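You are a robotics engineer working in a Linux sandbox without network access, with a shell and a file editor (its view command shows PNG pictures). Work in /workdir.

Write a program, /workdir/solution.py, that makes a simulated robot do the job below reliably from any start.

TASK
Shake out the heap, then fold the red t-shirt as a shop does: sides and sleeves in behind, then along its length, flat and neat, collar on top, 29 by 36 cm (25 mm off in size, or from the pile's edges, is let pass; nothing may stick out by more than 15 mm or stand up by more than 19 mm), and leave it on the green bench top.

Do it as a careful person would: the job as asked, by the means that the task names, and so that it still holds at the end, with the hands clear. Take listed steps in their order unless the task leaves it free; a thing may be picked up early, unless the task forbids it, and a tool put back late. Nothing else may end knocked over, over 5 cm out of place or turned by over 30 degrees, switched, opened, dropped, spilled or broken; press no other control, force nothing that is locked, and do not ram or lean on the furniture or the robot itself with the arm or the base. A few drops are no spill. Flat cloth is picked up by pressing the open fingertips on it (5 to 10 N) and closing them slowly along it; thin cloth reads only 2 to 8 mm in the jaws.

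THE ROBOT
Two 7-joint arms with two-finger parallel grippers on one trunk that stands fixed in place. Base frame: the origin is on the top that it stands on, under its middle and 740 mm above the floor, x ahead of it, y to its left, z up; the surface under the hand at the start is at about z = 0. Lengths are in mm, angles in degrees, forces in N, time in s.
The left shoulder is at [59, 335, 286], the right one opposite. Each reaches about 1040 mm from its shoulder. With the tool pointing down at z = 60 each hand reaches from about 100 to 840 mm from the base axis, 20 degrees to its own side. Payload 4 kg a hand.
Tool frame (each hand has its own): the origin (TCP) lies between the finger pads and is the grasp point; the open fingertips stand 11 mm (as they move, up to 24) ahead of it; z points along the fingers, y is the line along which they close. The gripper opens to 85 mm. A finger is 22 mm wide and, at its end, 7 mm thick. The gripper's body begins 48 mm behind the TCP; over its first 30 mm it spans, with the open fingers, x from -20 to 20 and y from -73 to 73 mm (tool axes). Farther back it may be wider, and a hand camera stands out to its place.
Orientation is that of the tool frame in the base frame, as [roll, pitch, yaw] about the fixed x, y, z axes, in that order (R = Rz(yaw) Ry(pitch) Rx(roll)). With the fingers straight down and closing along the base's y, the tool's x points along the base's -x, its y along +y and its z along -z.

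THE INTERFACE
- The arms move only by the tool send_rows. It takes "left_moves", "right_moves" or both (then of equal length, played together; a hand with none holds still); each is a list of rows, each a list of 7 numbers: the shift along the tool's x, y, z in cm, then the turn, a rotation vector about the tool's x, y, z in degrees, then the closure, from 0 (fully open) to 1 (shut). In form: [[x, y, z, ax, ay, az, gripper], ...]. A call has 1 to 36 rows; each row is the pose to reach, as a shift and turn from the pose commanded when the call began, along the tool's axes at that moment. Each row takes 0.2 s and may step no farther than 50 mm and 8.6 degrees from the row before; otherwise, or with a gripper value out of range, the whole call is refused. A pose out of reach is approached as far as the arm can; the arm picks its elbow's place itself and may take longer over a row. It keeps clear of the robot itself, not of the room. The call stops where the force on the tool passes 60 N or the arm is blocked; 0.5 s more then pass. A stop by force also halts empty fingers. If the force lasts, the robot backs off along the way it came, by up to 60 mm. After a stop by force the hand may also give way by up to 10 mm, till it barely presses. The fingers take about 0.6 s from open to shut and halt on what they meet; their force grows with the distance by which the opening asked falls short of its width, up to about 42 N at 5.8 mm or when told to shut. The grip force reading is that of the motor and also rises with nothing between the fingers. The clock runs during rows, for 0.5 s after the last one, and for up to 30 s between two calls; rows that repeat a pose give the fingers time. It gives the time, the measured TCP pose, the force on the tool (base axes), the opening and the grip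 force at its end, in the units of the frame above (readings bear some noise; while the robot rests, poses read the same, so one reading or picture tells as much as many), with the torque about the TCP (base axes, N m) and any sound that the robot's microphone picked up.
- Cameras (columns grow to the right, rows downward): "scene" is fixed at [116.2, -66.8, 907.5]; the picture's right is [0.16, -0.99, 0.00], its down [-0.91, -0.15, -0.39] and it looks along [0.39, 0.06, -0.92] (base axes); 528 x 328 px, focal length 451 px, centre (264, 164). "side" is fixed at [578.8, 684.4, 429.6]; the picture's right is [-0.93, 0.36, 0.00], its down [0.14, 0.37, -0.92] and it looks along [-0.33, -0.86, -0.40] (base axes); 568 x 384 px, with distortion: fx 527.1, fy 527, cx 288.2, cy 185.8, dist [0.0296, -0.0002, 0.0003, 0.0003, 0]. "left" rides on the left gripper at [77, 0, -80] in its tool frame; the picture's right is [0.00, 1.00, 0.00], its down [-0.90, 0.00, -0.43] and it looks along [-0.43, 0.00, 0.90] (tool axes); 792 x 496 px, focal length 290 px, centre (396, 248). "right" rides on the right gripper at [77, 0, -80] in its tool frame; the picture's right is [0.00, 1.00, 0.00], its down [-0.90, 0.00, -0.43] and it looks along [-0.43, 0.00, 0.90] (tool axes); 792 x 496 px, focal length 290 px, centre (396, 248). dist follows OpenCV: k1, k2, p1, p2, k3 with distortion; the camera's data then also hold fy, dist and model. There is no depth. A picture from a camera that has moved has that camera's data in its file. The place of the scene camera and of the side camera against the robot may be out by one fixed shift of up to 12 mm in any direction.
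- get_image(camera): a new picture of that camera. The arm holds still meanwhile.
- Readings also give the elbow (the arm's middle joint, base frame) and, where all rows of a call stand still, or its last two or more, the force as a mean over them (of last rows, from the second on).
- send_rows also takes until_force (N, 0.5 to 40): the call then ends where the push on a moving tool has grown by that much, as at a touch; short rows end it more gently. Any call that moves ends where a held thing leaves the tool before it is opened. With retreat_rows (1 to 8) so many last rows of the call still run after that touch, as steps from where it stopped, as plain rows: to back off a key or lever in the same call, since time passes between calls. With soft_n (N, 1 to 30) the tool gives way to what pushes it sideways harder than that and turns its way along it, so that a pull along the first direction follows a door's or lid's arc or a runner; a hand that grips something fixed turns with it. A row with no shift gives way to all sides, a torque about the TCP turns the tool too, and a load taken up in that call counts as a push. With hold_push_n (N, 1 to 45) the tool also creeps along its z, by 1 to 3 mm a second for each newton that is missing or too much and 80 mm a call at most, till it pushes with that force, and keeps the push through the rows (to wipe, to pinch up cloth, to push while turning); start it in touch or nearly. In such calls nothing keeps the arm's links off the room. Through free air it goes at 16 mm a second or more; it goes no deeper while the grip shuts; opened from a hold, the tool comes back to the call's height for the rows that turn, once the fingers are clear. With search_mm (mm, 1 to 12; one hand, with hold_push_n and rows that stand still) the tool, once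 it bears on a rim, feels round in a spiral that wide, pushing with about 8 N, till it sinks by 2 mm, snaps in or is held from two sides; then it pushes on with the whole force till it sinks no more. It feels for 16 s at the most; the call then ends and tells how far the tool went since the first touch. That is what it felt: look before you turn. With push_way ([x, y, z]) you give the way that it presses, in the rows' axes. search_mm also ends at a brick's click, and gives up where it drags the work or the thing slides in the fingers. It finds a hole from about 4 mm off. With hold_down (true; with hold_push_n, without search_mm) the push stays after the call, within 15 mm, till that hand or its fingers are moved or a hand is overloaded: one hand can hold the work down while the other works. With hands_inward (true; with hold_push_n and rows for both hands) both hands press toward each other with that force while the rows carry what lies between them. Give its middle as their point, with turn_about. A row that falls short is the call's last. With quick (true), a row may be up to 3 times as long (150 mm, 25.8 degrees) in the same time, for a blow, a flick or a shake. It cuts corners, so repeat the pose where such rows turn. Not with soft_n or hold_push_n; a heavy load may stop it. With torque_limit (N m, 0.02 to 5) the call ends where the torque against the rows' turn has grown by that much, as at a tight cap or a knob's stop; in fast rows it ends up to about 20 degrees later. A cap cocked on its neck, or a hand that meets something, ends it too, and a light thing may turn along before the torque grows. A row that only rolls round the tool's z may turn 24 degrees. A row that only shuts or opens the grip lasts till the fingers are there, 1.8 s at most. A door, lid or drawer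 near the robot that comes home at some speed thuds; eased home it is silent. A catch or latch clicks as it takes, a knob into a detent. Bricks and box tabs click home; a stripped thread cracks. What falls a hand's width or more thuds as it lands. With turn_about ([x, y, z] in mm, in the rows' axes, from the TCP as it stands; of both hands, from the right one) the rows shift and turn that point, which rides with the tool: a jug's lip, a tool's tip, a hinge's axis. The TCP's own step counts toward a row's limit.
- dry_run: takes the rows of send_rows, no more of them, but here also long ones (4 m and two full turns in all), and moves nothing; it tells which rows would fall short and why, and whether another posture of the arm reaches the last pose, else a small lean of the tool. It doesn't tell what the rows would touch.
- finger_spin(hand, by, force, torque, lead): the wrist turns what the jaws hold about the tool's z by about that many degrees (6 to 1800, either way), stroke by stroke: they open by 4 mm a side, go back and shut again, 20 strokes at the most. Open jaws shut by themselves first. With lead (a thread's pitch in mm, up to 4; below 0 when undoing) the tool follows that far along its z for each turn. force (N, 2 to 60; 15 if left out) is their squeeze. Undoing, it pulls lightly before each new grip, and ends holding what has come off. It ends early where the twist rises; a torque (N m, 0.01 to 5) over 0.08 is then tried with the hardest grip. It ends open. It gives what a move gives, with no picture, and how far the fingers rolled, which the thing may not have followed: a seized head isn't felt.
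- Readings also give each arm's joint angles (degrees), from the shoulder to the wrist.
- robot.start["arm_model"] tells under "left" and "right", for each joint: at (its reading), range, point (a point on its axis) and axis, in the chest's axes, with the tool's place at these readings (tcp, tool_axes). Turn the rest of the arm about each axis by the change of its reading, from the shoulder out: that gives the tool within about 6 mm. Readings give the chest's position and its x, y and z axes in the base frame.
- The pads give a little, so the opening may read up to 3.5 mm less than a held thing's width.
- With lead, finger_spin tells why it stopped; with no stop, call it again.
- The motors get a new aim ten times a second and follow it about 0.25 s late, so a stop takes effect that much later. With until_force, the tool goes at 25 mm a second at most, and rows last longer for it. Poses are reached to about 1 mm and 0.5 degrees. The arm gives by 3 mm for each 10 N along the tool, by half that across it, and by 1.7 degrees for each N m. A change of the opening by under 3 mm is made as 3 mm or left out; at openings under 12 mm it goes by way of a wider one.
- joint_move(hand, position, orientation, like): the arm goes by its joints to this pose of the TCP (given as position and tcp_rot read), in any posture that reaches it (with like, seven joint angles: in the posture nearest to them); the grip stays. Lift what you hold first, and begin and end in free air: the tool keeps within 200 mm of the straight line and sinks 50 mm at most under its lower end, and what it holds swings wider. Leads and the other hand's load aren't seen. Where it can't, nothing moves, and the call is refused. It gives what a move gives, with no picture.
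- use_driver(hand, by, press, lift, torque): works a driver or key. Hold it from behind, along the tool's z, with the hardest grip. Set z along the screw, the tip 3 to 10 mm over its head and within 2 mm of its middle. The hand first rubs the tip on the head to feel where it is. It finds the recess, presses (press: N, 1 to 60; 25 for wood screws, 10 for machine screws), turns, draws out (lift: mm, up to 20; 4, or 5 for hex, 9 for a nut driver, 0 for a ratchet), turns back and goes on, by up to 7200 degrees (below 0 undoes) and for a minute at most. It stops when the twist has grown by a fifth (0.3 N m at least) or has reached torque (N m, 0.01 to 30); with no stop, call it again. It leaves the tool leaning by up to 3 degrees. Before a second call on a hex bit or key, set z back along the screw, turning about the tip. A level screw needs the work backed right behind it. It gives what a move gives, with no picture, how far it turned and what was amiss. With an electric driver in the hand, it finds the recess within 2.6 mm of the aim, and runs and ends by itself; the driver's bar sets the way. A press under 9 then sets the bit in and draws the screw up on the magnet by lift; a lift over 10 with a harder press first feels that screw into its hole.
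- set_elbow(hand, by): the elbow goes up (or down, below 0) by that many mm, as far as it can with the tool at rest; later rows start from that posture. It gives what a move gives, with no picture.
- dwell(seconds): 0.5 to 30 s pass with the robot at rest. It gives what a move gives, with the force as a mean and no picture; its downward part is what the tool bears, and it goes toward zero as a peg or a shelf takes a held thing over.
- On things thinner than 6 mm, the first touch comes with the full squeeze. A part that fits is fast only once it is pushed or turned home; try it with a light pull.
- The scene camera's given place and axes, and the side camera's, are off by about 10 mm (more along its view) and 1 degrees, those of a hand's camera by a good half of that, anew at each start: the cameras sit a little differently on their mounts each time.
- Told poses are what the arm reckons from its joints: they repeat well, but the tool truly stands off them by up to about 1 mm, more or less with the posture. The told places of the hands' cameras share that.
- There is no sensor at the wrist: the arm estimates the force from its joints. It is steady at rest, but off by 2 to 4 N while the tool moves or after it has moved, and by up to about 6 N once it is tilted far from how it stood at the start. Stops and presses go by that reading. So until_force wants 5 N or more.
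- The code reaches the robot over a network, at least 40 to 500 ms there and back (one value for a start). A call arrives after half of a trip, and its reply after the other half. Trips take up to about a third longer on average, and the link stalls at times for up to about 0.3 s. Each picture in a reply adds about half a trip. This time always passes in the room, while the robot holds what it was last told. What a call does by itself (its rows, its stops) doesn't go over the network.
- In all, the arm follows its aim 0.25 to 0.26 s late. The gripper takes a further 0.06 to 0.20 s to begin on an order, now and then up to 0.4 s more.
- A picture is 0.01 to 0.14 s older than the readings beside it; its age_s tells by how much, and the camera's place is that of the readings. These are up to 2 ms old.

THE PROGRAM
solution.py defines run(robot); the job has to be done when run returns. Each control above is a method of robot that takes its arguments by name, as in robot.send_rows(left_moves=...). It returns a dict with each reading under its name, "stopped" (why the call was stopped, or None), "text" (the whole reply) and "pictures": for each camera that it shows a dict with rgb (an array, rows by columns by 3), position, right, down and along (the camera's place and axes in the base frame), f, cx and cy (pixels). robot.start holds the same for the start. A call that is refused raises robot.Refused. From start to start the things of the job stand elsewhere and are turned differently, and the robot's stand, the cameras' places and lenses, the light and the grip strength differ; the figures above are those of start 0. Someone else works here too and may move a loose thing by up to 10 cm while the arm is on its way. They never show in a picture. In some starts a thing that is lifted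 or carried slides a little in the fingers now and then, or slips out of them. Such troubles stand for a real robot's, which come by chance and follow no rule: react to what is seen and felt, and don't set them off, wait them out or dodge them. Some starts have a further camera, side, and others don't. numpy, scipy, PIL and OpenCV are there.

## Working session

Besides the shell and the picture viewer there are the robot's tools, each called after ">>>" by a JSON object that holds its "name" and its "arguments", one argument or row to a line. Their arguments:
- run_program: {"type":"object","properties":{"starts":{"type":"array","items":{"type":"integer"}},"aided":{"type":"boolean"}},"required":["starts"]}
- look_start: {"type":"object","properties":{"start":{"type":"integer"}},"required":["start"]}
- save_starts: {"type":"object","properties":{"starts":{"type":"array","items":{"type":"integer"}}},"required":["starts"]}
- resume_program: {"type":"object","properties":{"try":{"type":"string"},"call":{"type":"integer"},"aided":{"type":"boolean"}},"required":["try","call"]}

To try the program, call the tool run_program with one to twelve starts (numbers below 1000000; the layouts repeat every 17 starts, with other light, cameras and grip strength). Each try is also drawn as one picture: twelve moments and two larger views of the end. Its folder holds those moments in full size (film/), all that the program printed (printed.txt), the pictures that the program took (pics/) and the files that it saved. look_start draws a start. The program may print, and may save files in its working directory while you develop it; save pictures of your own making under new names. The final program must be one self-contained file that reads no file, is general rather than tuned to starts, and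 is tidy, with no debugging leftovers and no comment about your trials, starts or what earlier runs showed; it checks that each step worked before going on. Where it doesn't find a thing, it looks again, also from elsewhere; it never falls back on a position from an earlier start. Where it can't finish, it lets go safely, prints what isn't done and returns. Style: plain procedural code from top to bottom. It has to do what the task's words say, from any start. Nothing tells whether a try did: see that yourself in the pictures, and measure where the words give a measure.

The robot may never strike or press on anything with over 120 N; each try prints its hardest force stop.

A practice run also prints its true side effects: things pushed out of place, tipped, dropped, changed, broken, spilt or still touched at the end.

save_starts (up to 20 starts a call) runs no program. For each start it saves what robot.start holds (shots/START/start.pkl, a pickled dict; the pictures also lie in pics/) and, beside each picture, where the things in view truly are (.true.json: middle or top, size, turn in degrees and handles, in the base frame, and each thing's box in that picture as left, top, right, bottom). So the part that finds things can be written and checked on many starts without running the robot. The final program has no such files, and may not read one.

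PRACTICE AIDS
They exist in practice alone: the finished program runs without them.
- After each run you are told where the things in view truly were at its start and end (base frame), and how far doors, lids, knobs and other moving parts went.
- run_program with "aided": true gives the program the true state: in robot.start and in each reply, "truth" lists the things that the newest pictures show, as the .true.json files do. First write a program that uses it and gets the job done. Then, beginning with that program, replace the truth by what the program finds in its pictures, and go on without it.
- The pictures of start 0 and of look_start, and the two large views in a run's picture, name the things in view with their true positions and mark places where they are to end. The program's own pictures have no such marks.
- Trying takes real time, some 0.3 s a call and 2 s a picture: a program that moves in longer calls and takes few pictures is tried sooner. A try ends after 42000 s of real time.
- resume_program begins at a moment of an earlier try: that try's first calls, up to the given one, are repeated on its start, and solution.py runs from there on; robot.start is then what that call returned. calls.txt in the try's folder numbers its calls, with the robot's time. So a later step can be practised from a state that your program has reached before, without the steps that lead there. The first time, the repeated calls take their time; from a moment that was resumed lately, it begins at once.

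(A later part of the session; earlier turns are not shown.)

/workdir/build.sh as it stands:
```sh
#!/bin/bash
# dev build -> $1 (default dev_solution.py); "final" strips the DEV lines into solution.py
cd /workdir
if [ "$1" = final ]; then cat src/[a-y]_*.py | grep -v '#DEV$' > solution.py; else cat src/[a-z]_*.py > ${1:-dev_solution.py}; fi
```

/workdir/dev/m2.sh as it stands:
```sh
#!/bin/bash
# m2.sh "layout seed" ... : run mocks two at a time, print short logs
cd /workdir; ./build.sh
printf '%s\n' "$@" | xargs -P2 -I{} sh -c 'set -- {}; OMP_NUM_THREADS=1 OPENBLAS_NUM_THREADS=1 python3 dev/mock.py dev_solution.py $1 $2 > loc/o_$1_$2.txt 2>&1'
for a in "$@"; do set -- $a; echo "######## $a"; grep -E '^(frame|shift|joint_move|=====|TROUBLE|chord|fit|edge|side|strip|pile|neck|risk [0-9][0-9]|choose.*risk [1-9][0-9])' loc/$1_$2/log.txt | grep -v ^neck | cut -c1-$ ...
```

View /workdir/loc/0_1/film.png

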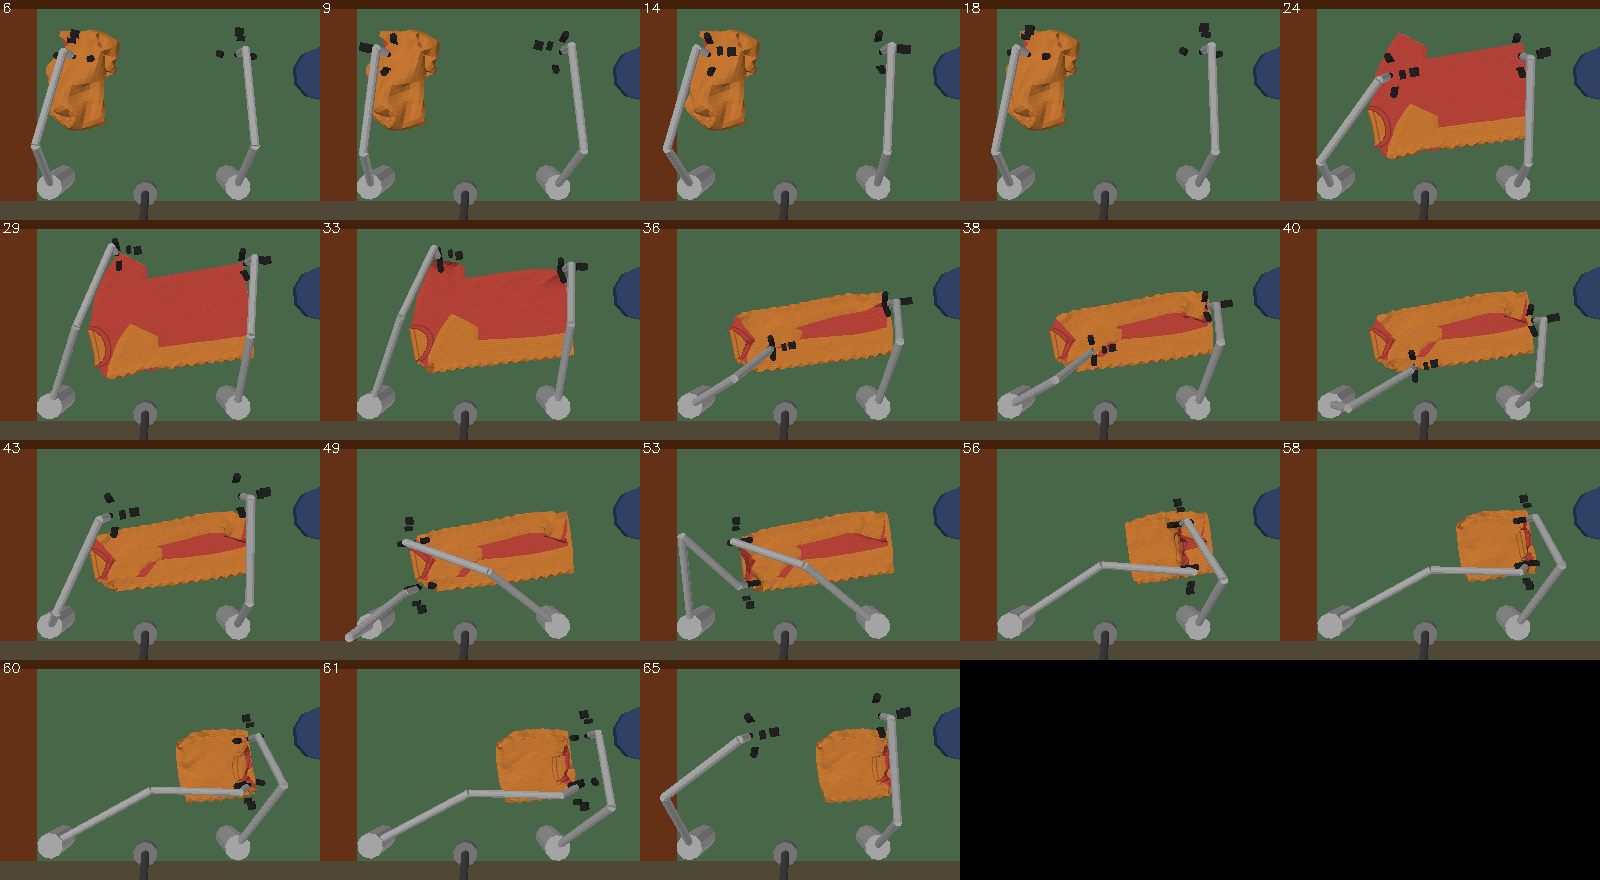

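```bash
cd /workdir; time N=40 dev/m2.sh "0 1" "5 1" "12 1" "6 1" 2>&1 | cut -c1-170
```

```text
Still running in the background as job /tmp/bash_jobs.1000/8ffb0c0786fd (pid 7180).
```

```bash
cd /workdir; J=/tmp/bash_jobs.1000/8ffb0c0786fd; cat $J/rc; cat $J/stdout | cut -c1-170; ps aux | grep mock | head
```

```text
0
######## 0 1
frame 1 {'cost': 6, 'origin': [172, -160], 'angle': 9, 'extent': 511} [585, 495]
frame -1 {'cost': 47, 'origin': [220, 68], 'angle': 0, 'extent': 465} [485, 485]
frame 0 {'cost': 9, 'origin': [208, -160], 'angle': 0, 'extent': 530} [500, 500]
===== None 17.8
chord 509 True
chord 522 True
chord 640 True
choose 3 of 4 risk 15 rows 47 left room 7 row 21 at [708, 190, 470, -90, 0, 0, 0]; right room 6 row 21 at [708, -510, 470, -90, 0, 0, 0]
risk 15 left room 6 row 4 at [708, 198, 502, -90, 0, 0, 0]; right room 6 row 4 at [708, -518, 502, -90, 0, 0, 0]
===== 0 118.6
fit [(1393, np.float64(0.89), [134, 568, 75]), (335, np.float64(0.44), [45, 496, -362]), (291, np.float64(0.42), [7, 214, -502])]
edge [-221, 376] bow 64 share 0.89
side 1 1.0 0.0 turn -164
side -1 1.0 0.0 turn 52
===== 0 147.4
fit [(1044, np.float64(0.73), [201, 252, 205]), (579, np.float64(0.53), [131, 558, 37]), (576, np.float64(0.55), [348, 280, -431])]
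edge [53, -133] bow 46 share 0.73
side 1 0.0 0.76 turn 168
side -1 1.0 1.0 turn -8
===== 0 175.8
fit [(1090, np.float64(0.74), [191, 258, 208]), (609, np.float64(0.58), [124, 533, -9]), (568, np.float64(0.57), [341, 207, -437])]
edge [43, 2] bow 29 share 0.74
side 1 0.0 0.0 turn 172
side -1 1.0 1.0 turn 0
===== 0 202.5
fit [(915, np.float64(0.65), [192, 249, 191]), (600, np.float64(0.58), [123, 524, -24]), (555, np.float64(0.55), [341, 189, -442])]
edge [51, 0] bow 32 share 0.65
side 1 0.0 0.0 turn 172
side -1 1.0 0.84 turn 2
===== 0 230.9
fit [(1044, np.float64(0.75), [187, 265, 206]), (454, np.float64(0.5), [120, 522, -22]), (410, np.float64(0.5), [346, 187, -458])]
edge [27, 37] bow 24 share 0.75
side 1 0.0 0.0 turn 172
side -1 1.0 1.0 turn 2
===== 0 257.8
fit [(909, np.float64(0.67), [191, 239, 190]), (448, np.float64(0.51), [121, 521, -34]), (644, np.float64(0.61), [341, 178, -450])]
edge [54, 15] bow 30 share 0.67
side 1 0.0 0.0 turn 171
side -1 1.0 0.92 turn 0
===== 0 286.2
Not done: the shirt is not folded.
clock 389 awake 287 compute 28.0 real 347
######## 5 1
frame 1 {'cost': 6, 'origin': [172, -148], 'angle': 9, 'extent': 511} [590, 495]
frame -1 {'cost': 12, 'origin': [214, 128], 'angle': -15, 'extent': 511} [430, 590]
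frame 0 {'cost': 9, 'origin': [202, -172], 'angle': 0, 'extent': 535} [505, 505]
===== None 18.2
chord 527 True
chord 496 True
chord 597 True
choose 3 of 4 risk 11 rows 49 left room 8 row 23 at [707, 178, 475, -90, 0, 0, 0]; right room 8 row 23 at [707, -522, 475, -90, 0, 0, 0]
risk 11 left room 8 row 5 at [707, 164, 475, -90, 0, 0, 0]; right room 8 row 5 at [707, -508, 475, -90, 0, 0, 0]
===== 0 120.6
fit [(1355, np.float64(0.85), [132, 584, 75]), (264, np.float64(0.39), [59, 544, -278]), (317, np.float64(0.45), [3, 186, -490])]
edge [-263, 369] bow 74 share 0.85
side 1 1.0 0.0 turn -177
side -1 1.0 0.0 turn 55
choose 1 of 4 risk 16 rows 73 left short 6 row 15 at [613, -68, 160, 25, 48, 6, 6] q [37, 73, 21, 2, -19, 111, -60]; left joint 4 0 row 14 at [602, -6
===== 0 149.1
fit [(1031, np.float64(0.7), [200, 269, 214]), (617, np.float64(0.53), [131, 573, 52]), (359, np.float64(0.56), [283, -23, -242])]
edge [36, -124] bow 42 share 0.7
side 1 0.0 0.68 turn 159
side -1 1.0 1.0 turn -7
===== 0 177.7
fit [(978, np.float64(0.65), [193, 265, 208]), (559, np.float64(0.54), [124, 545, 1]), (393, np.float64(0.62), [276, -82, -223])]
edge [28, -14] bow 23 share 0.65
side 1 0.0 0.0 turn 158
side -1 1.0 0.89 turn 0
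===== 0 204.4
fit [(982, np.float64(0.67), [192, 252, 208]), (451, np.float64(0.5), [120, 538, -4]), (589, np.float64(0.56), [340, 187, -420])]
edge [40, -9] bow 35 share 0.67
side 1 0.0 0.0 turn 156
side -1 0.98 0.98 turn 0
===== 0 232.8
fit [(1133, np.float64(0.77), [186, 268, 219]), (379, np.float64(0.46), [118, 521, -19]), (649, np.float64(0.61), [342, 170, -435])]
edge [28, 43] bow 31 share 0.77
side 1 0.0 0.0 turn 157
side -1 1.0 0.97 turn 3
===== 0 257.9
fit [(983, np.float64(0.68), [193, 235, 193]), (502, np.float64(0.54), [122, 528, -7]), (374, np.float64(0.62), [277, -108, -235])]
edge [60, -5] bow 25 share 0.68
side 1 0.0 0.0 turn 159
side -1 1.0 0.95 turn 0
Not done: the shirt is not folded.
clock 418 awake 321 compute 28.5 real 383
######## 12 1
frame 1 {'cost': 119, 'origin': [244, 104], 'angle': 6, 'extent': 465} [495, 435]
frame -1 {'cost': 76, 'origin': [256, 224], 'angle': 6, 'extent': 423} [460, 420]
frame 0 {'cost': 13, 'origin': [208, 176], 'angle': 0, 'extent': 530} [500, 500]
===== None 19.2
chord 463 True
chord 549 True
choose 0 of 4 risk 14 rows 48 left room 7 row 22 at [708, 526, 470, 90, 0, 0, 0]; right room 7 row 22 at [708, -174, 470, 90, 0, 0, 0]
risk 14 left room 7 row 4 at [708, 518, 502, 90, 0, 0, 0]; right room 7 row 4 at [708, -166, 502, 90, 0, 0, 0]
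===== 0 100.9
fit [(1042, np.float64(0.76), [33, 466, -132]), (362, np.float64(0.46), [123, 495, 321]), (79, np.float64(0.28), [178, 90, 551])]
edge [-62, 352] bow 59 share 0.76
side 1 1.0 0.0 turn -26
side -1 1.0 0.0 turn -179
===== 0 127.1
fit [(690, np.float64(0.69), [358, 430, -116]), (542, np.float64(0.54), [65, 667, 127]), (704, np.float64(0.72), [195, 302, 550])]
chord 564 True
chord 532 True
risk 12 right room 2 row 17 at [320, -280, 400, 11, 0, 0, 0]
choose 1 of 2 risk 12 rows 11 right room 2 row 4 at [320, -280, 400, 11, 0, 0, 0]
choose 3 of 6 risk 12 rows 11 right room 2 row 4 at [320, -280, 400, 11, 0, 0, 0]
choose 1 of 4 risk 12 rows 11 right room 2 row 4 at [320, -280, 400, 11, 0, 0, 0]
risk 12 right room 2 row 4 at [320, -280, 400, 11, 0, 0, 0]
risk 12 right room 2 row 4 at [320, -280, 400, 11, 0, 0, 0]
chord 551 True
choose 0 of 4 risk 14 rows 48 left room 7 row 22 at [708, 526, 470, 90, 0, 0, 0]; right room 7 row 22 at [708, -174, 470, 90, 0, 0, 0]
risk 14 left room 7 row 5 at [708, 474, 470, 90, 0, 0, 0]; right room 7 row 5 at [708, -122, 470, 90, 0, 0, 0]
===== 0 224.4
fit [(628, np.float64(0.57), [43, 506, -48]), (389, np.float64(0.42), [9, 264, -164]), (164, np.float64(0.36), [134, 451, 382])]
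chord 596 True
risk 18 right room -4 row 17 at [320, -280, 400, 11, 0, 0, 0]
choose 1 of 2 risk 18 rows 12 right room -4 row 3 at [320, -280, 400, 11, 0, 0, 0]
choose 3 of 6 risk 18 rows 12 right room -4 row 3 at [320, -280, 400, 11, 0, 0, 0]
choose 1 of 4 risk 18 rows 12 right room -4 row 3 at [320, -280, 400, 11, 0, 0, 0]
risk 18 right room -4 row 3 at [320, -280, 400, 11, 0, 0, 0]
risk 18 right room -4 row 3 at [320, -280, 400, 11, 0, 0, 0]
chord 533 True
risk 11 right room 3 row 0 at [320, -252, 381, 11, 0, 0, 0]
chord 577 True
choose 3 of 4 risk 14 rows 51 left room 7 row 25 at [708, 526, 470, -90, 0, 0, 0]; right room 7 row 25 at [708, -174, 470, -90, 0, 0, 0]
risk 14 left room 7 row 5 at [708, 457, 470, -90, 0, 0, 0]; right room 7 row 5 at [708, -105, 470, -90, 0, 0, 0]
Not done: the shirt is not folded.
clock 419 awake 351 compute 22.5 real 470
######## 6 1
frame 1 {'cost': 9, 'origin': [160, -172], 'angle': 15, 'extent': 511} [590, 435]
frame -1 {'cost': 66, 'origin': [226, -16], 'angle': 0, 'extent': 425} [430, 430]
frame 0 {'cost': 10, 'origin': [142, -220], 'angle': 0, 'extent': 545} [515, 515]
===== None 19.9
chord 314 True
chord 623 True
choose 1 of 4 risk 13 rows 46 left room 7 row 17 at [657, 130, 522, 90, 0, 0, 0]; right room 7 row 17 at [657, -570, 522, -90, 0, 0, 0]
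risk 13 left room 7 row 3 at [657, 129, 523, 90, 0, 0, 0]; right room 7 row 3 at [657, -568, 523, -90, 0, 0, 0]
===== 0 96.6
fit [(1174, np.float64(0.79), [47, 514, -450]), (328, np.float64(0.43), [134, 444, -31]), (261, np.float64(0.43), [180, 80, 126])]
edge [-285, 401] bow 80 share 0.79
side 1 1.0 0.0 turn -46
side -1 1.0 0.0 turn 178
chord 585 True
chord 555 True
choose 1 of 4 risk 13 rows 55 left room 7 row 26 at [657, 130, 522, 90, 0, 0, 0]; right room 7 row 26 at [657, -570, 522, -90, 0, 0, 0]
risk 13 left room 7 row 3 at [657, 126, 523, 90, 0, 0, 0]; right room 7 row 3 at [657, -565, 523, -90, 0, 0, 0]
===== 0 177.8
fit [(610, np.float64(0.61), [142, 366, 12]), (472, np.float64(0.6), [214, -55, 90]), (514, np.float64(0.55), [12, 232, -526])]
chord 618 True
chord 577 True
choose 3 of 4 risk 13 rows 50 left room 7 row 21 at [657, 130, 522, -90, 0, 0, 0]; right room 7 row 21 at [657, -570, 522, -90, 0, 0, 0]
risk 13 left room 7 row 3 at [657, 106, 523, -90, 0, 0, 0]; right room 7 row 3 at [657, -546, 523, -90, 0, 0, 0]
===== 0 250.9
fit [(767, np.float64(0.61), [150, 357, 92]), (480, np.float64(0.46), [20, 304, -476]), (149, np.float64(0.42), [209, -103, 89])]
edge [-16, 327] bow 55 share 0.61
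side 1 0.79 0.0 turn -177
side -1 1.0 0.0 turn 46
choose 3 of 4 risk 17 rows 65 left room 3 row 61 at [98, 98, 8, -75, 38, 0, 0]; right joint 4 0 row 10 at [177, -519, 110, -121, 42, -4, -6]; right ro
choose 84 of 108 risk 13 rows 65 left room 3 row 61 at [98, 98, 8, -75, 38, 0, 0]; right joint 4 4 row 15 at [232, -495, 69, -116, 42, 7, -12]; right 
===== 0 285.8
fit [(503, np.float64(0.52), [130, 503, 47]), (831, np.float64(0.55), [203, 199, 193]), (393, np.float64(0.62), [283, -95, -253])]
edge [66, -74] bow 52 share 0.55
side 1 0.0 0.68 turn 166
side -1 1.0 0.98 turn -1
choose 2 of 4 risk 13 rows 76 left room 2 row 72 at [99, 95, 8, -75, 38, 0, 0]; right room 13 row 52 at [651, -324, 405, 105, 42, 0, 0]
choose 54 of 108 risk 13 rows 76 left room 2 row 72 at [99, 95, 8, -75, 38, 0, 0]; right room 13 row 52 at [651, -324, 405, 105, 42, 0, 0]
===== 0 313.6
fit [(967, np.float64(0.65), [202, 193, 179]), (579, np.float64(0.55), [131, 505, 15]), (387, np.float64(0.62), [283, -90, -274])]
edge [48, -36] bow 31 share 0.65
Not done: the shirt is not folded.
clock 339 awake 267 compute 33.1 real 381
agent     7355  0.0  0.0   4320  2652 ?        S    13:39   0:00 grep mock
```

```bash
cd /workdir; ls loc/0_1; cat dev/mont.py; python3 dev/mont.py v/a.png 4 400 loc/0_1/s*.jpg; sed -n 1,200p dev/mock.py | wc -l
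```

```text
film.png
log.txt
s01.jpg
s02.jpg
s03.jpg
s04.jpg
s05.jpg
s06.jpg
s07.jpg
s08.jpg
s09.jpg
s10.jpg
s11.jpg
s12.jpg
s13.jpg
s14.jpg
s15.jpg
s16.jpg
s17.jpg
s18.jpg
s19.jpg
s20.jpg
s21.jpg
s22.jpg
import sys,cv2,numpy as np
out,cols,w=sys.argv[1],int(sys.argv[2]),int(sys.argv[3]);I=[]
for f in sys.argv[4:]:
    im=cv2.imread(f)
    if im is None:continue
    h=int(w*(.72 if f.endswith('jpg') else .64));H=H if I else h;im=cv2.resize(im,(w,H),interpolation=cv2.INTER_AREA);cv2.putText(im,f.replace('runs/','').replace('start','').replace('pics/','')[:-4],(2,H-4),0,.4,(255,255,255));I.append(im)
I+=[I[0]*0]*(-len(I)%cols);cv2.imwrite(out,np.vstack([np.hstack(I[i:i+cols]) for i in range(0,len(I),cols)]))
192
```

View /workdir/v/a.png

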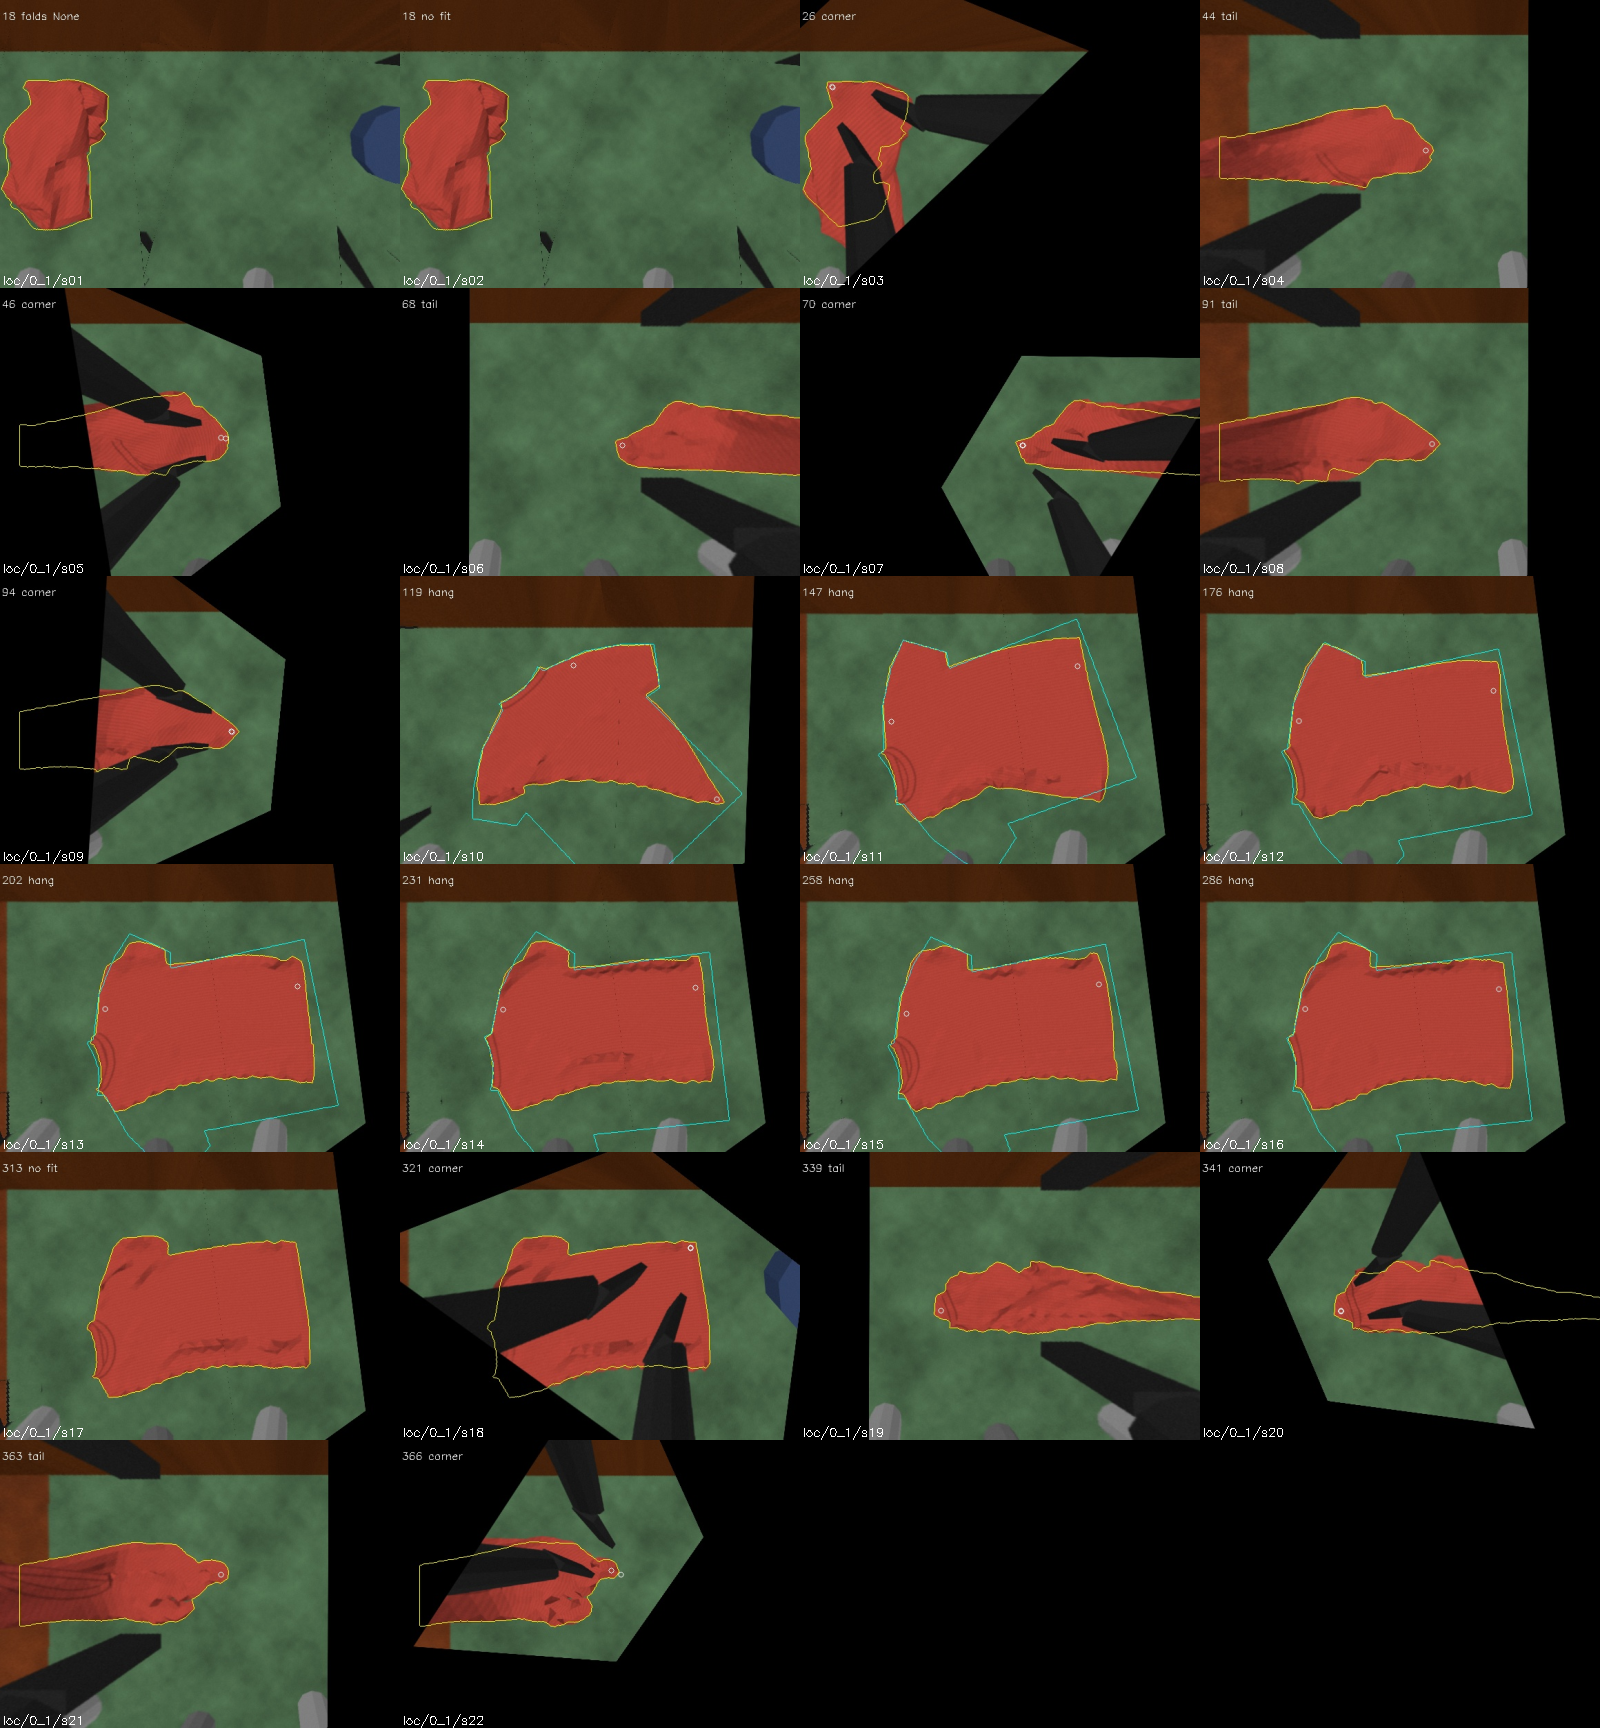

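```bash
cd /workdir; cat dev/mock.py | cut -c1-220
```

```text
import sys,os,pickle,json,time,importlib.util,numpy as np,cv2
sys.path.insert(0,'/workdir/dev')
from kin import *
import cloth as CL
from cloth import f4,draw,soup
HB=np.array([[0,45,-60,28],[0,-45,-60,28],[0,0,-100,44],[80,0,-82,22],[-45,0,-110,24],[55,24,-155,26],[55,-24,-155,26],[0,0,-170,46],[0,0,-240,50],[0,0,-310,54]],float)
def tipz(w):return 11+53*(np.cos(np.arcsin((w/2-5.1)/57))-.755)
BT=np.array([[0,1,3],[0,3,2],[4,5,7],[4,7,6],[0,1,5],[0,5,4],[2,3,7],[2,7,6],[0,2,6],[0,6,4],[1,3,7],[1,7,5]])
BV=np.array([[a,b,c] for a in(-1,1) for b in(-1,1) for c in(-1,1)])
def box(c,h):return (c+BV*h)[BT]
def tube(a,b,r,n=10):
    a,b=np.array(a,float),np.array(b,float);d=(b-a)/np.linalg.norm(b-a);u=np.cross(d,[.3,.5,.81]);u/=np.linalg.norm(u);v=np.cross(d,u);t=np.linspace(0,2*np.pi,n+1);o=r*(np.outer(np.cos(t),u)+np.outer(np.sin(t),v));T=[]
    m=max(1,int(np.linalg.norm(b-a)/70));L=np.linspace(a,b,m+1)
    for i in range(n):
        for p,q in zip(L,L[1:]):T+=[[p+o[i],p+o[i+1],q+o[i]],[q+o[i],q+o[i+1],p+o[i+1]]]
        T+=[[a,a+o[i],a+o[i+1]],[b,b+o[i],b+o[i+1]]]
    return np.array(T)
def heap(seed):
    f=f'/workdir/dev/heaps/{seed}.npy'
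    if not os.path.exists(f):
        os.makedirs('/workdir/dev/heaps',exist_ok=True);c=CL.Cloth();rng=np.random.default_rng(seed)
        if seed%2:c.x[:,0]*=-1;c.x[:,2]=10-c.x[:,2]
        i=np.argsort(np.linalg.norm(c.P[:,:2]-c.P[rng.integers(c.n),:2],axis=1))[:2];a=c.x[i,:3].copy();m=a.mean(0)
        for k in range(170):c.step(i,a+(np.array([0,0,900])-m)*min(1,(k+1)/130))
        c.pl=f4(np.array([[0,0,1.]]+[[np.cos(t),np.sin(t),0] for t in np.arange(8)*np.pi/4]))
        for k in range(200):
            c.pd=np.float32([c.h/2]+[-max(120,330-4*k)]*8);c.step(i,a-m+[50*np.cos(k*.09),50*np.sin(k*.13),900-k*3.9])
        c.pl=c.pl[:1].copy();c.pd=c.pd[:1].copy()
        for k in range(60):c.step()
        np.save(f,c.x)
    return np.load(f)
class Robot:
    class Refused(Exception):pass
    def __init__(s,n,seed=0,aided=True,state=None,**ck):
        d=pickle.load(open(f'/workdir/shots/{n}/start.pkl','rb'));s.M=d['arm_model'];s.clock=0;s.aided=aided;s.rng=rng=np.random.default_rng(seed*100+n)
        tr=json.load(open(f'/workdir/shots/{n}/pics/000_scene.true.json'))['things'];s.b=b=tr[0];a=np.radians(b['yaw'])
        s.u=np.array([np.cos(a),np.sin(a),0]);s.v=np.array([np.sin(a),-np.cos(a),0]);s.wall=s.v@b['top']+390;s.end=s.u@b['top']+639
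        s.c=c=CL.Cloth(**(ck or dict(bend=.0005,comp=.006,h=2.6,muc=.5,mut=.6)));x=heap(seed)[:,:3];x=Rot.from_euler('z',rng.uniform(0,6.3)).apply(x-x.mean(0)*[1,1,0])+np.array(tr[1]['centre'])*[1,1,0];x-=s.v*max(0,(x@s.
        if state is not None:c.x=f4(state(s))
        c.pl=f4(np.array([[0,0,1],-s.v]));c.pd=np.float32([c.h/2,-s.wall+2])
        s.q={h:np.array(d[h+'_joint angles']) for h in('left','right')};s.cmd={h:fk(s.M[h],s.q[h])[:2] for h in s.q};s.w={h:85. for h in s.q};s.g={h:85. for h in s.q};s.held={h:None for h in s.q};s.w0=dict(s.w)
        s.cams={k:v for k,v in d['pictures'].items() if k in('scene','side')};s.err={k:(rng.normal(0,3 if k in s.q else 7,3),Rot.from_rotvec(rng.normal(0,.3 if k in s.q else .6,3),degrees=True).as_matrix()) for k in d['p
        s.still=99;s.awake=0;s.film=[];s.ev=[];s.cpu=None;s.comp=0;s.lastsp=None;s.slip=float(os.environ.get('SLIP',0));s.lost=False;s.layers=1;s.sticky=None
        s.fixed=np.array([[60,y,z,48] for y in(330,-330) for z in range(0,300,30)]+[[0,0,z,48] for z in(0,30,60,90)]+[[-.2*(z-90),0,z,22] for z in range(110,900,25)],float)
        s.start={**s.rep(),'arm_model':s.M,'chest position':[0,0,286.],'pictures':{k:s.pic(k) for k in d['pictures']}};s.cpu=time.process_time()
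    def truth(s):
        c=s.c;x=c.x[:,:3].astype(float);m=np.zeros((400,400),np.uint8)
        for t in ((x[:,:2]-x[:,:2].mean(0))/4+200)[c.T].astype(np.int32):cv2.fillConvexPoly(m,t,1)
        A=c.P[c.T[c.side>0],:2];u,v=A[:,1]-A[:,0],A[:,2]-A[:,0];A=np.abs(u[:,0]*v[:,1]-u[:,1]*v[:,0]).sum()/2
        return [s.b,dict(name='red t-shirt',centre=x.mean(0).round().tolist(),own_corners=x[c.corners].round().tolist(),neck=x[c.neck].round().tolist(),top_z=round(x[:,2].max()),lies_open=round(m.sum()*16/A,2))]
    def rep(s,stopped=None):
        r={'stopped':stopped,'clock':round(s.clock,1),'pictures':{},'text':''}
        if s.aided:r['truth']=s.truth()
        F=s.forces()
        for h in s.q:
            p,Rm,P,A=fk(s.M[h],s.q[h]);r[h+'_position']=np.round(p,1).tolist();r[h+'_tcp_rot']=Rot.from_matrix(Rm).as_euler('xyz',degrees=True).round(1).tolist();r[h+'_force']=(F[h]+s.rng.normal(0,1.0,3)).round(1).tolist
            r[h+'_gripper_width']=round(max(s.w[h],4.3 if s.held[h] else 0),1);r[h+'_joint angles']=s.q[h].round(1).tolist();r[h+'_elbow']=P[3].tolist()
        s.cpu=time.process_time();return r
    def forces(s):
        F={h:np.zeros(3) for h in s.q}
        if all(s.held.values()):
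            i,j=s.held['left'][0],s.held['right'][0];c=s.c;d=c.x[i,None,:3]-c.x[j,:3];L=np.linalg.norm(d,axis=2);e=(L-np.linalg.norm(c.P[i,None,:2]-c.P[j,:2],axis=2)*1.01).max()
            f=max(0,e)*.3*d.mean((0,1))/L.mean();F={'left':-f,'right':f}
        for h in s.q:
            p,Rm,_,_=fk(s.M[h],s.q[h]);F[h][2]+=max(0,3-(p+Rm[:,2]*tipz(s.w[h]))[2])*3.3
        return F
    def balls(s,h):
        p,Rm,P,A=fk(s.M[h],s.q[h]);B=[np.c_[p+HB[:,:3]@Rm.T,HB[:,3]]]
        for a,b in((P[5],P[3]),(P[3],P[1])):B.append(np.c_[np.linspace(a,b,7)[1:],[48]*6])
        return np.vstack(B),p,Rm
    def tick(s,T=.1):
        "advance 0.1 s to the present q"
        c=s.c;n=int(round(T/.02));B={h:s.balls(h) for h in s.q};pin=[];goal=[]
        for h in s.q:
            _,p,Rm=B[h];w=s.w[h];s.w[h]+=np.clip(s.g[h]-w,-140*T,140*T);loc=(c.x[:,:3]-p)@Rm
            if s.held[h] and s.w[h]>w and s.w[h]>9:s.held[h]=None
            if s.w[h]<w and w>8 and not s.held[h]:
                tz=tipz(w);k=(np.abs(loc[:,0])<14)&(np.abs(loc[:,1])<w/2+3)&(loc[:,2]<tz+(1 if p[2]>45 else 4))&(loc[:,2]>tz-40)
                if k.any():
                    i=np.nonzero(k)[0];s.held[h]=(i,loc[i].copy(),w,p[2]<45);s.ev.append(f'{s.clock:.1f} {h} holds {len(i)} at {c.P[i].mean(0).round().tolist()} spread {np.ptp(c.P[i,:2],axis=0).round().tolist()}')
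            if s.held[h] and s.slip and s.w[h]<1 and p[2]>80 and s.rng.random()<s.slip*T:s.held[h]=None;s.lost=True;s.ev.append(f'{s.clock:.1f} {h} SLIP')
            if s.held[h]:
                i,l,w0,flat=s.held[h];k=max(s.w[h],9)/w0;l2=l*[1,k,1];l2[:,2]+=tipz(s.w[h])-tipz(w0)
                if flat:l2[:,2]-=np.maximum(w0/2+3-np.abs(l[:,1]),0)*np.sqrt(max(0,1-k*k))*.9
                pin+=list(i);goal+=list(p+l2@Rm.T)
        if all(s.held.values()) and np.linalg.norm(s.forces()['left'][:2])>30:h=('left','right')[s.rng.integers(2)];s.held[h]=None;s.lost=True;s.ev.append(f'{s.clock:.1f} {h} TORN');pin=[];goal=[]
        sp=np.vstack([B['left'][0],B['right'][0],s.fixed]);old=s.lastsp if s.lastsp is not None else sp;s.lastsp=sp;s.clock+=T
        for h in s.q:
            b=B[h][0];gap=min((s.wall-b[:,:3]@s.v-b[:,3]).min(),(b[:,:3]@s.u-b[:,3]-s.end+1278).min(),(b[:,2]-b[:,3]).min())
            if gap<0 and not(s.ev and 'HIT' in s.ev[-1]):s.ev.append(f'{s.clock:.1f} {h} HIT room {gap:.0f}')
        a,b=B['left'][0],B['right'][0];gap=(np.linalg.norm(a[:,None,:3]-b[:,:3],axis=2)-a[:,3:]-b[:,3]).min()
        if gap<0 and not(s.ev and 'HIT' in s.ev[-1]):s.ev.append(f'{s.clock:.1f} HIT arms {gap:.0f}')
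        nearby=min(np.linalg.norm(c.x[::5,:3]-B[h][1],axis=1).min() for h in s.q)<70
        if pin or nearby:s.still=min(s.still,0)
        if s.still<.8:
            s.awake+=T;pin=np.array(pin,int);a=c.x[pin,:3].copy();x0=c.x.copy();sv=f4((sp-old)[:,:3]/T)
            for k in range(n):c.step(pin,a+(np.array(goal).reshape(-1,3)-a)*(k+1)/n,f4(old[:,:3]+(sp-old)[:,:3]*k/n),sv,np.float32(sp[:,3]-6))
            s.still=s.still+T if np.abs(c.x-x0).max()<3 else 0
    def enter(s):
        t=time.process_time()-s.cpu;s.comp+=t
        for k in range(int(np.ceil(min(t,3)/.1))):s.tick()
    def snap(s):
        cam=dict(position=np.array([380,0,2600.])+s.u*(s.end-640)*.5,right=-s.u,down=-s.v,along=np.array([0,0,-1.]),f=640,cx=160,cy=100);cam['position']=s.u*(s.end-500)+s.v*(s.wall-370)+[0,0,2600]
        im=s.render(cam,(320,220),True,thin=True);cv2.putText(im,f'{s.clock:.0f}',(2,12),0,.45,(255,255,255));s.film.append(im)
    def send_rows(s,left_moves=None,right_moves=None,quick=False,hold_push_n=None,until_force=None,**k):
        s.enter();mv={h:np.array(m) for h,m in(('left',left_moves),('right',right_moves)) if m is not None};n=len(list(mv.values())[0]);c0=dict(s.cmd);stop=None
        for h,m in mv.items():
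            z=np.vstack([np.zeros(7),m]);R=Rot.from_rotvec(z[:,3:6],degrees=True);k=3 if quick else 1;da=np.degrees((R[:-1].inv()*R[1:]).magnitude()).max();dp=np.linalg.norm(np.diff(z[:,:3],axis=0),axis=1).max()
            if n>36 or len(m)!=n or dp>5*k or da>8.6*k or m[:,6].min()<0 or m[:,6].max()>1:raise s.Refused(f'row too long {dp} {da}')
        for i in range(n):
            q1={};dq=0
            for h,m in mv.items():
                p=c0[h][0]+c0[h][1]@m[i,:3]*10;R=c0[h][1]@Rot.from_rotvec(m[i,3:6],degrees=True).as_matrix();s.g[h]=85*(1-m[i,6])
                if hold_push_n:p[2]=1-R[2,2]*tipz(s.g[h])
                q1[h],e=ik(s.M[h],s.q[h],p,R,8);s.cmd[h]=(p,R) if e<3 else fk(s.M[h],q1[h])[:2];dq=max(dq,np.abs(q1[h]-s.q[h]).max())
                if e>5 and not(s.ev and 'SHORT' in s.ev[-1]):s.ev.append(f'{s.clock:.1f} {h} SHORT {e:.0f} {q1[h].round()}')
            k=max(2,int(np.ceil(dq/7.5)));q0=dict(s.q)
            for j in range(k):
                for h in q1:s.q[h]=q0[h]+(q1[h]-q0[h])*(j+1)/k
                s.tick()
            f=max(np.linalg.norm(x) for x in s.forces().values())
            if f>60 or(until_force and f>until_force):stop='force';break
            if s.lost:stop='the held thing left the tool';s.lost=False;break
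        if stop:s.cmd={h:fk(s.M[h],s.q[h])[:2] for h in s.q}
        for j in range(6):s.tick()
        s.snap();return s.rep(stop)
    def dwell(s,seconds):
        s.enter()
        for j in range(int(seconds*10)):s.tick()
        return s.rep()
    def set_elbow(s,hand,by):
        s.enter();m=s.M[hand];q=s.q[hand];p,R,P,A=fk(m,q);z0=P[3,2];sg=np.sign(by)
        for it in range(150):
            _,_,P,A=fk(m,q);nv=np.linalg.svd(jac(p,P,A))[2][-1];z=[fk(m,q+nv*d)[2][3,2] for d in(1.5,-1.5)];k=int(np.argmax(np.array(z)*sg))
            if (z[k]-P[3,2])*sg<=0 or (P[3,2]-z0)*sg>=abs(by):break
            q,_=ik(m,q+nv*(1.5,-1.5)[k],p,R)
        s.q[hand]=q
        for j in range(16):s.tick()
        return s.rep()
    def joint_move(s,hand,position,orientation,like):
        s.enter();s.q[hand],e=ik(s.M[hand],np.array(like,float),np.array(position),Rot.from_euler('xyz',orientation,degrees=True).as_matrix(),60);s.lastsp=None
        for j in range(50):s.tick()
        return s.rep()
    def render(s,cam,size,tint=False,thin=False):
        W,H=size;X,Y=np.meshgrid((np.arange(W,dtype=np.float32)-cam['cx'])/cam['f'],(np.arange(H,dtype=np.float32)-cam['cy'])/cam['f']);o=cam['position']
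        comp=lambda a:X*np.float32(cam['right']@a)+Y*np.float32(cam['down']@a)+np.float32(cam['along']@a)
        du,dv,dz=comp(s.u),comp(s.v),comp(np.array([0,0,1.]));t=np.where(dz<-1e-4,-o[2]/np.minimum(dz,-1e-4),1e5);tw=np.where(dv>1e-4,(s.wall-o@s.v)/np.maximum(dv,1e-4),1e5);tt=np.minimum(t,tw)
        U,Vv,Z=o@s.u+du*tt,o@s.v+dv*tt,o[2]+dz*tt;lab=np.where(tw<t,np.where(Z<240,1,2),np.where((Vv<s.wall-780)|(U<s.end-1278)|(tt>9e4),3,np.where(U>s.end,4,0)))
        img=np.float32([[72,102,72,0],[66,32,10,0],[112,108,80,0],[80,72,55,0],[100,48,22,0]])[lab];zb=(1/tt).astype(np.float32)
        if not thin:
            if not hasattr(s,'tex'):s.tex=sum(cv2.resize(s.rng.normal(0,a,(n,n)).astype(np.float32),(700,700),interpolation=cv2.INTER_CUBIC) for n,a in((15,.05),(40,.035),(100,.025),(250,.012)))
            img*=(1+cv2.remap(s.tex,np.float32(U/3+350),np.float32(Vv/3+350),1,borderMode=cv2.BORDER_REFLECT))[...,None]
        CL.draw_cloth(s.c,cam,img,zb,tint);parts=[(tube([0,0,0],[0,0,90],48),120),(tube([0,0,90],[-160,0,900],16),70),(tube(s.u*(s.end-1140)+s.v*(s.wall-263),s.u*(s.end-1140)+s.v*(s.wall-263)+[0,0,60],105),[50,68,105])]
        for h in s.q:
            p,Rm,P,A=fk(s.M[h],s.q[h]);w=s.w[h];tz=tipz(w);k=.3 if thin else 1
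            parts+=[(tube(P[0]*[1,1,0],P[1]+[0,0,40],46),170),(tube(P[1],P[3],46*k),170),(tube(P[3],P[5],44*k),170),(tube(P[5],p-Rm[:,2]*142,42*k),170)]
            G=[tube([0,0,-142],[0,0,-66],30*k)]+[box(np.array([0,g*(w/2+4),tz-19]),[11,4,19]) for g in(1,-1)]+[tube([0,g*(w/2+10),tz-38],[0,g*(w/4+42),-62],12) for g in(1,-1)]
            if np.linalg.norm(p-o)>130:G+=[box(np.array([80,0,-85]),[14,14,14]),box(np.array([50,0,-155]),[28*k,45*k,12])]
            parts.append((np.vstack(G)@Rm.T+p,35))
        for T,col in parts:
            n=np.cross(T[:,1]-T[:,0],T[:,2]-T[:,0]);sh=.6+.4*np.abs(n@[.3,.25,.92])/(np.linalg.norm(n,axis=1)+1e-9);draw(cam,T.reshape(-1,3),np.repeat(sh[:,None]*np.ones(3)*col,3,0),np.arange(T.size//3).reshape(-1,3),img
        if not thin:img=cv2.GaussianBlur(img,(0,0),.8)+s.rng.normal(0,2,(H,W,1)).astype(np.float32)
        return np.ascontiguousarray(img[...,:3].clip(0,255).astype(np.uint8))
    def pic(s,k):
        if k in s.q:
            p,R,_,_=fk(s.M[k],s.q[k]);cam=dict(position=p+R@[77,0,-80],right=R@[0,1.,0],down=R@[-.9021,0,-.4315],along=R@[-.4315,0,.9021],f=289.5,cx=396.,cy=248.);size=(792,496)
        else:cam={a:b for a,b in s.cams[k].items() if a not in('rgb','dist')};R=np.eye(3);size=s.cams[k]['rgb'].shape[1::-1]
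        d,E=s.err[k];E=R@E@R.T;true={**cam,'position':cam['position']+R@d,**{a:E@cam[a] for a in('right','down','along')}}
        return {**cam,'age_s':.05,'rgb':s.render(true,size)}
    def get_image(s,camera):
        s.enter();s.tick();r={'stopped':None,'pictures':{camera:s.pic(camera)}}
        if s.aided:r['truth']=s.truth()
        s.cpu=time.process_time();return r
    def preset(s,W):
        c=int(os.environ.get('HUNG',0))
        if not c:return None
        if c==2:c=min((1,-1),key=lambda c:W['frames'][c]['cost'])
        frame=W['frames'][c];P=s.c.P;L=P[:,1].max();t=P[:,0]+145;z=3+1.6*P[:,2]+np.clip(-t/8+.5,0,1)*(7-3.2*P[:,2]);b=np.abs(t);E=frame['extent']
        if E<500:z=np.where(t>2*E-520,z+6*np.clip((E-t)/8+.5,0,1),z);z=np.where(t>E,3-1.6*P[:,2],z);b=np.where(t>E,2*E-b,b)
        xy=frame['origin']+np.c_[b,c*(P[:,1]-L+378)]@frame['axes'];s.c.x=f4(np.c_[xy,z]);s.c.v*=0
        for k in range(40):s.c.step()
        return frame,0,None
    def savefilm(s,f,cols=5,last=40):
        F=s.film[-last:] or [np.zeros((220,320,3),np.uint8)];F=F+[F[0]*0]*(-len(F)%cols);cv2.imwrite(f,np.vstack([np.hstack(F[i:i+cols]) for i in range(0,len(F),cols)])[:,:,::-1])
def load(f):
    sp=importlib.util.spec_from_file_location('sol',f);m=importlib.util.module_from_spec(sp);sp.loader.exec_module(m);return m
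if __name__=='__main__':
    m=load(os.path.abspath(sys.argv[1]));n,seed=int(sys.argv[2]),int(sys.argv[3]);d=f'/workdir/loc/{n}_{seed}';os.makedirs(d,exist_ok=True);os.chdir(d);os.system('rm -f *')
    r=Robot(n,seed);t0=time.time()
    try:m.run(r)
    finally:
        r.savefilm('film.png');print(*r.ev,sep='\n');print('clock',round(r.clock),'awake',round(r.awake),'compute',round(r.comp,1),'real',round(time.time()-t0))
```

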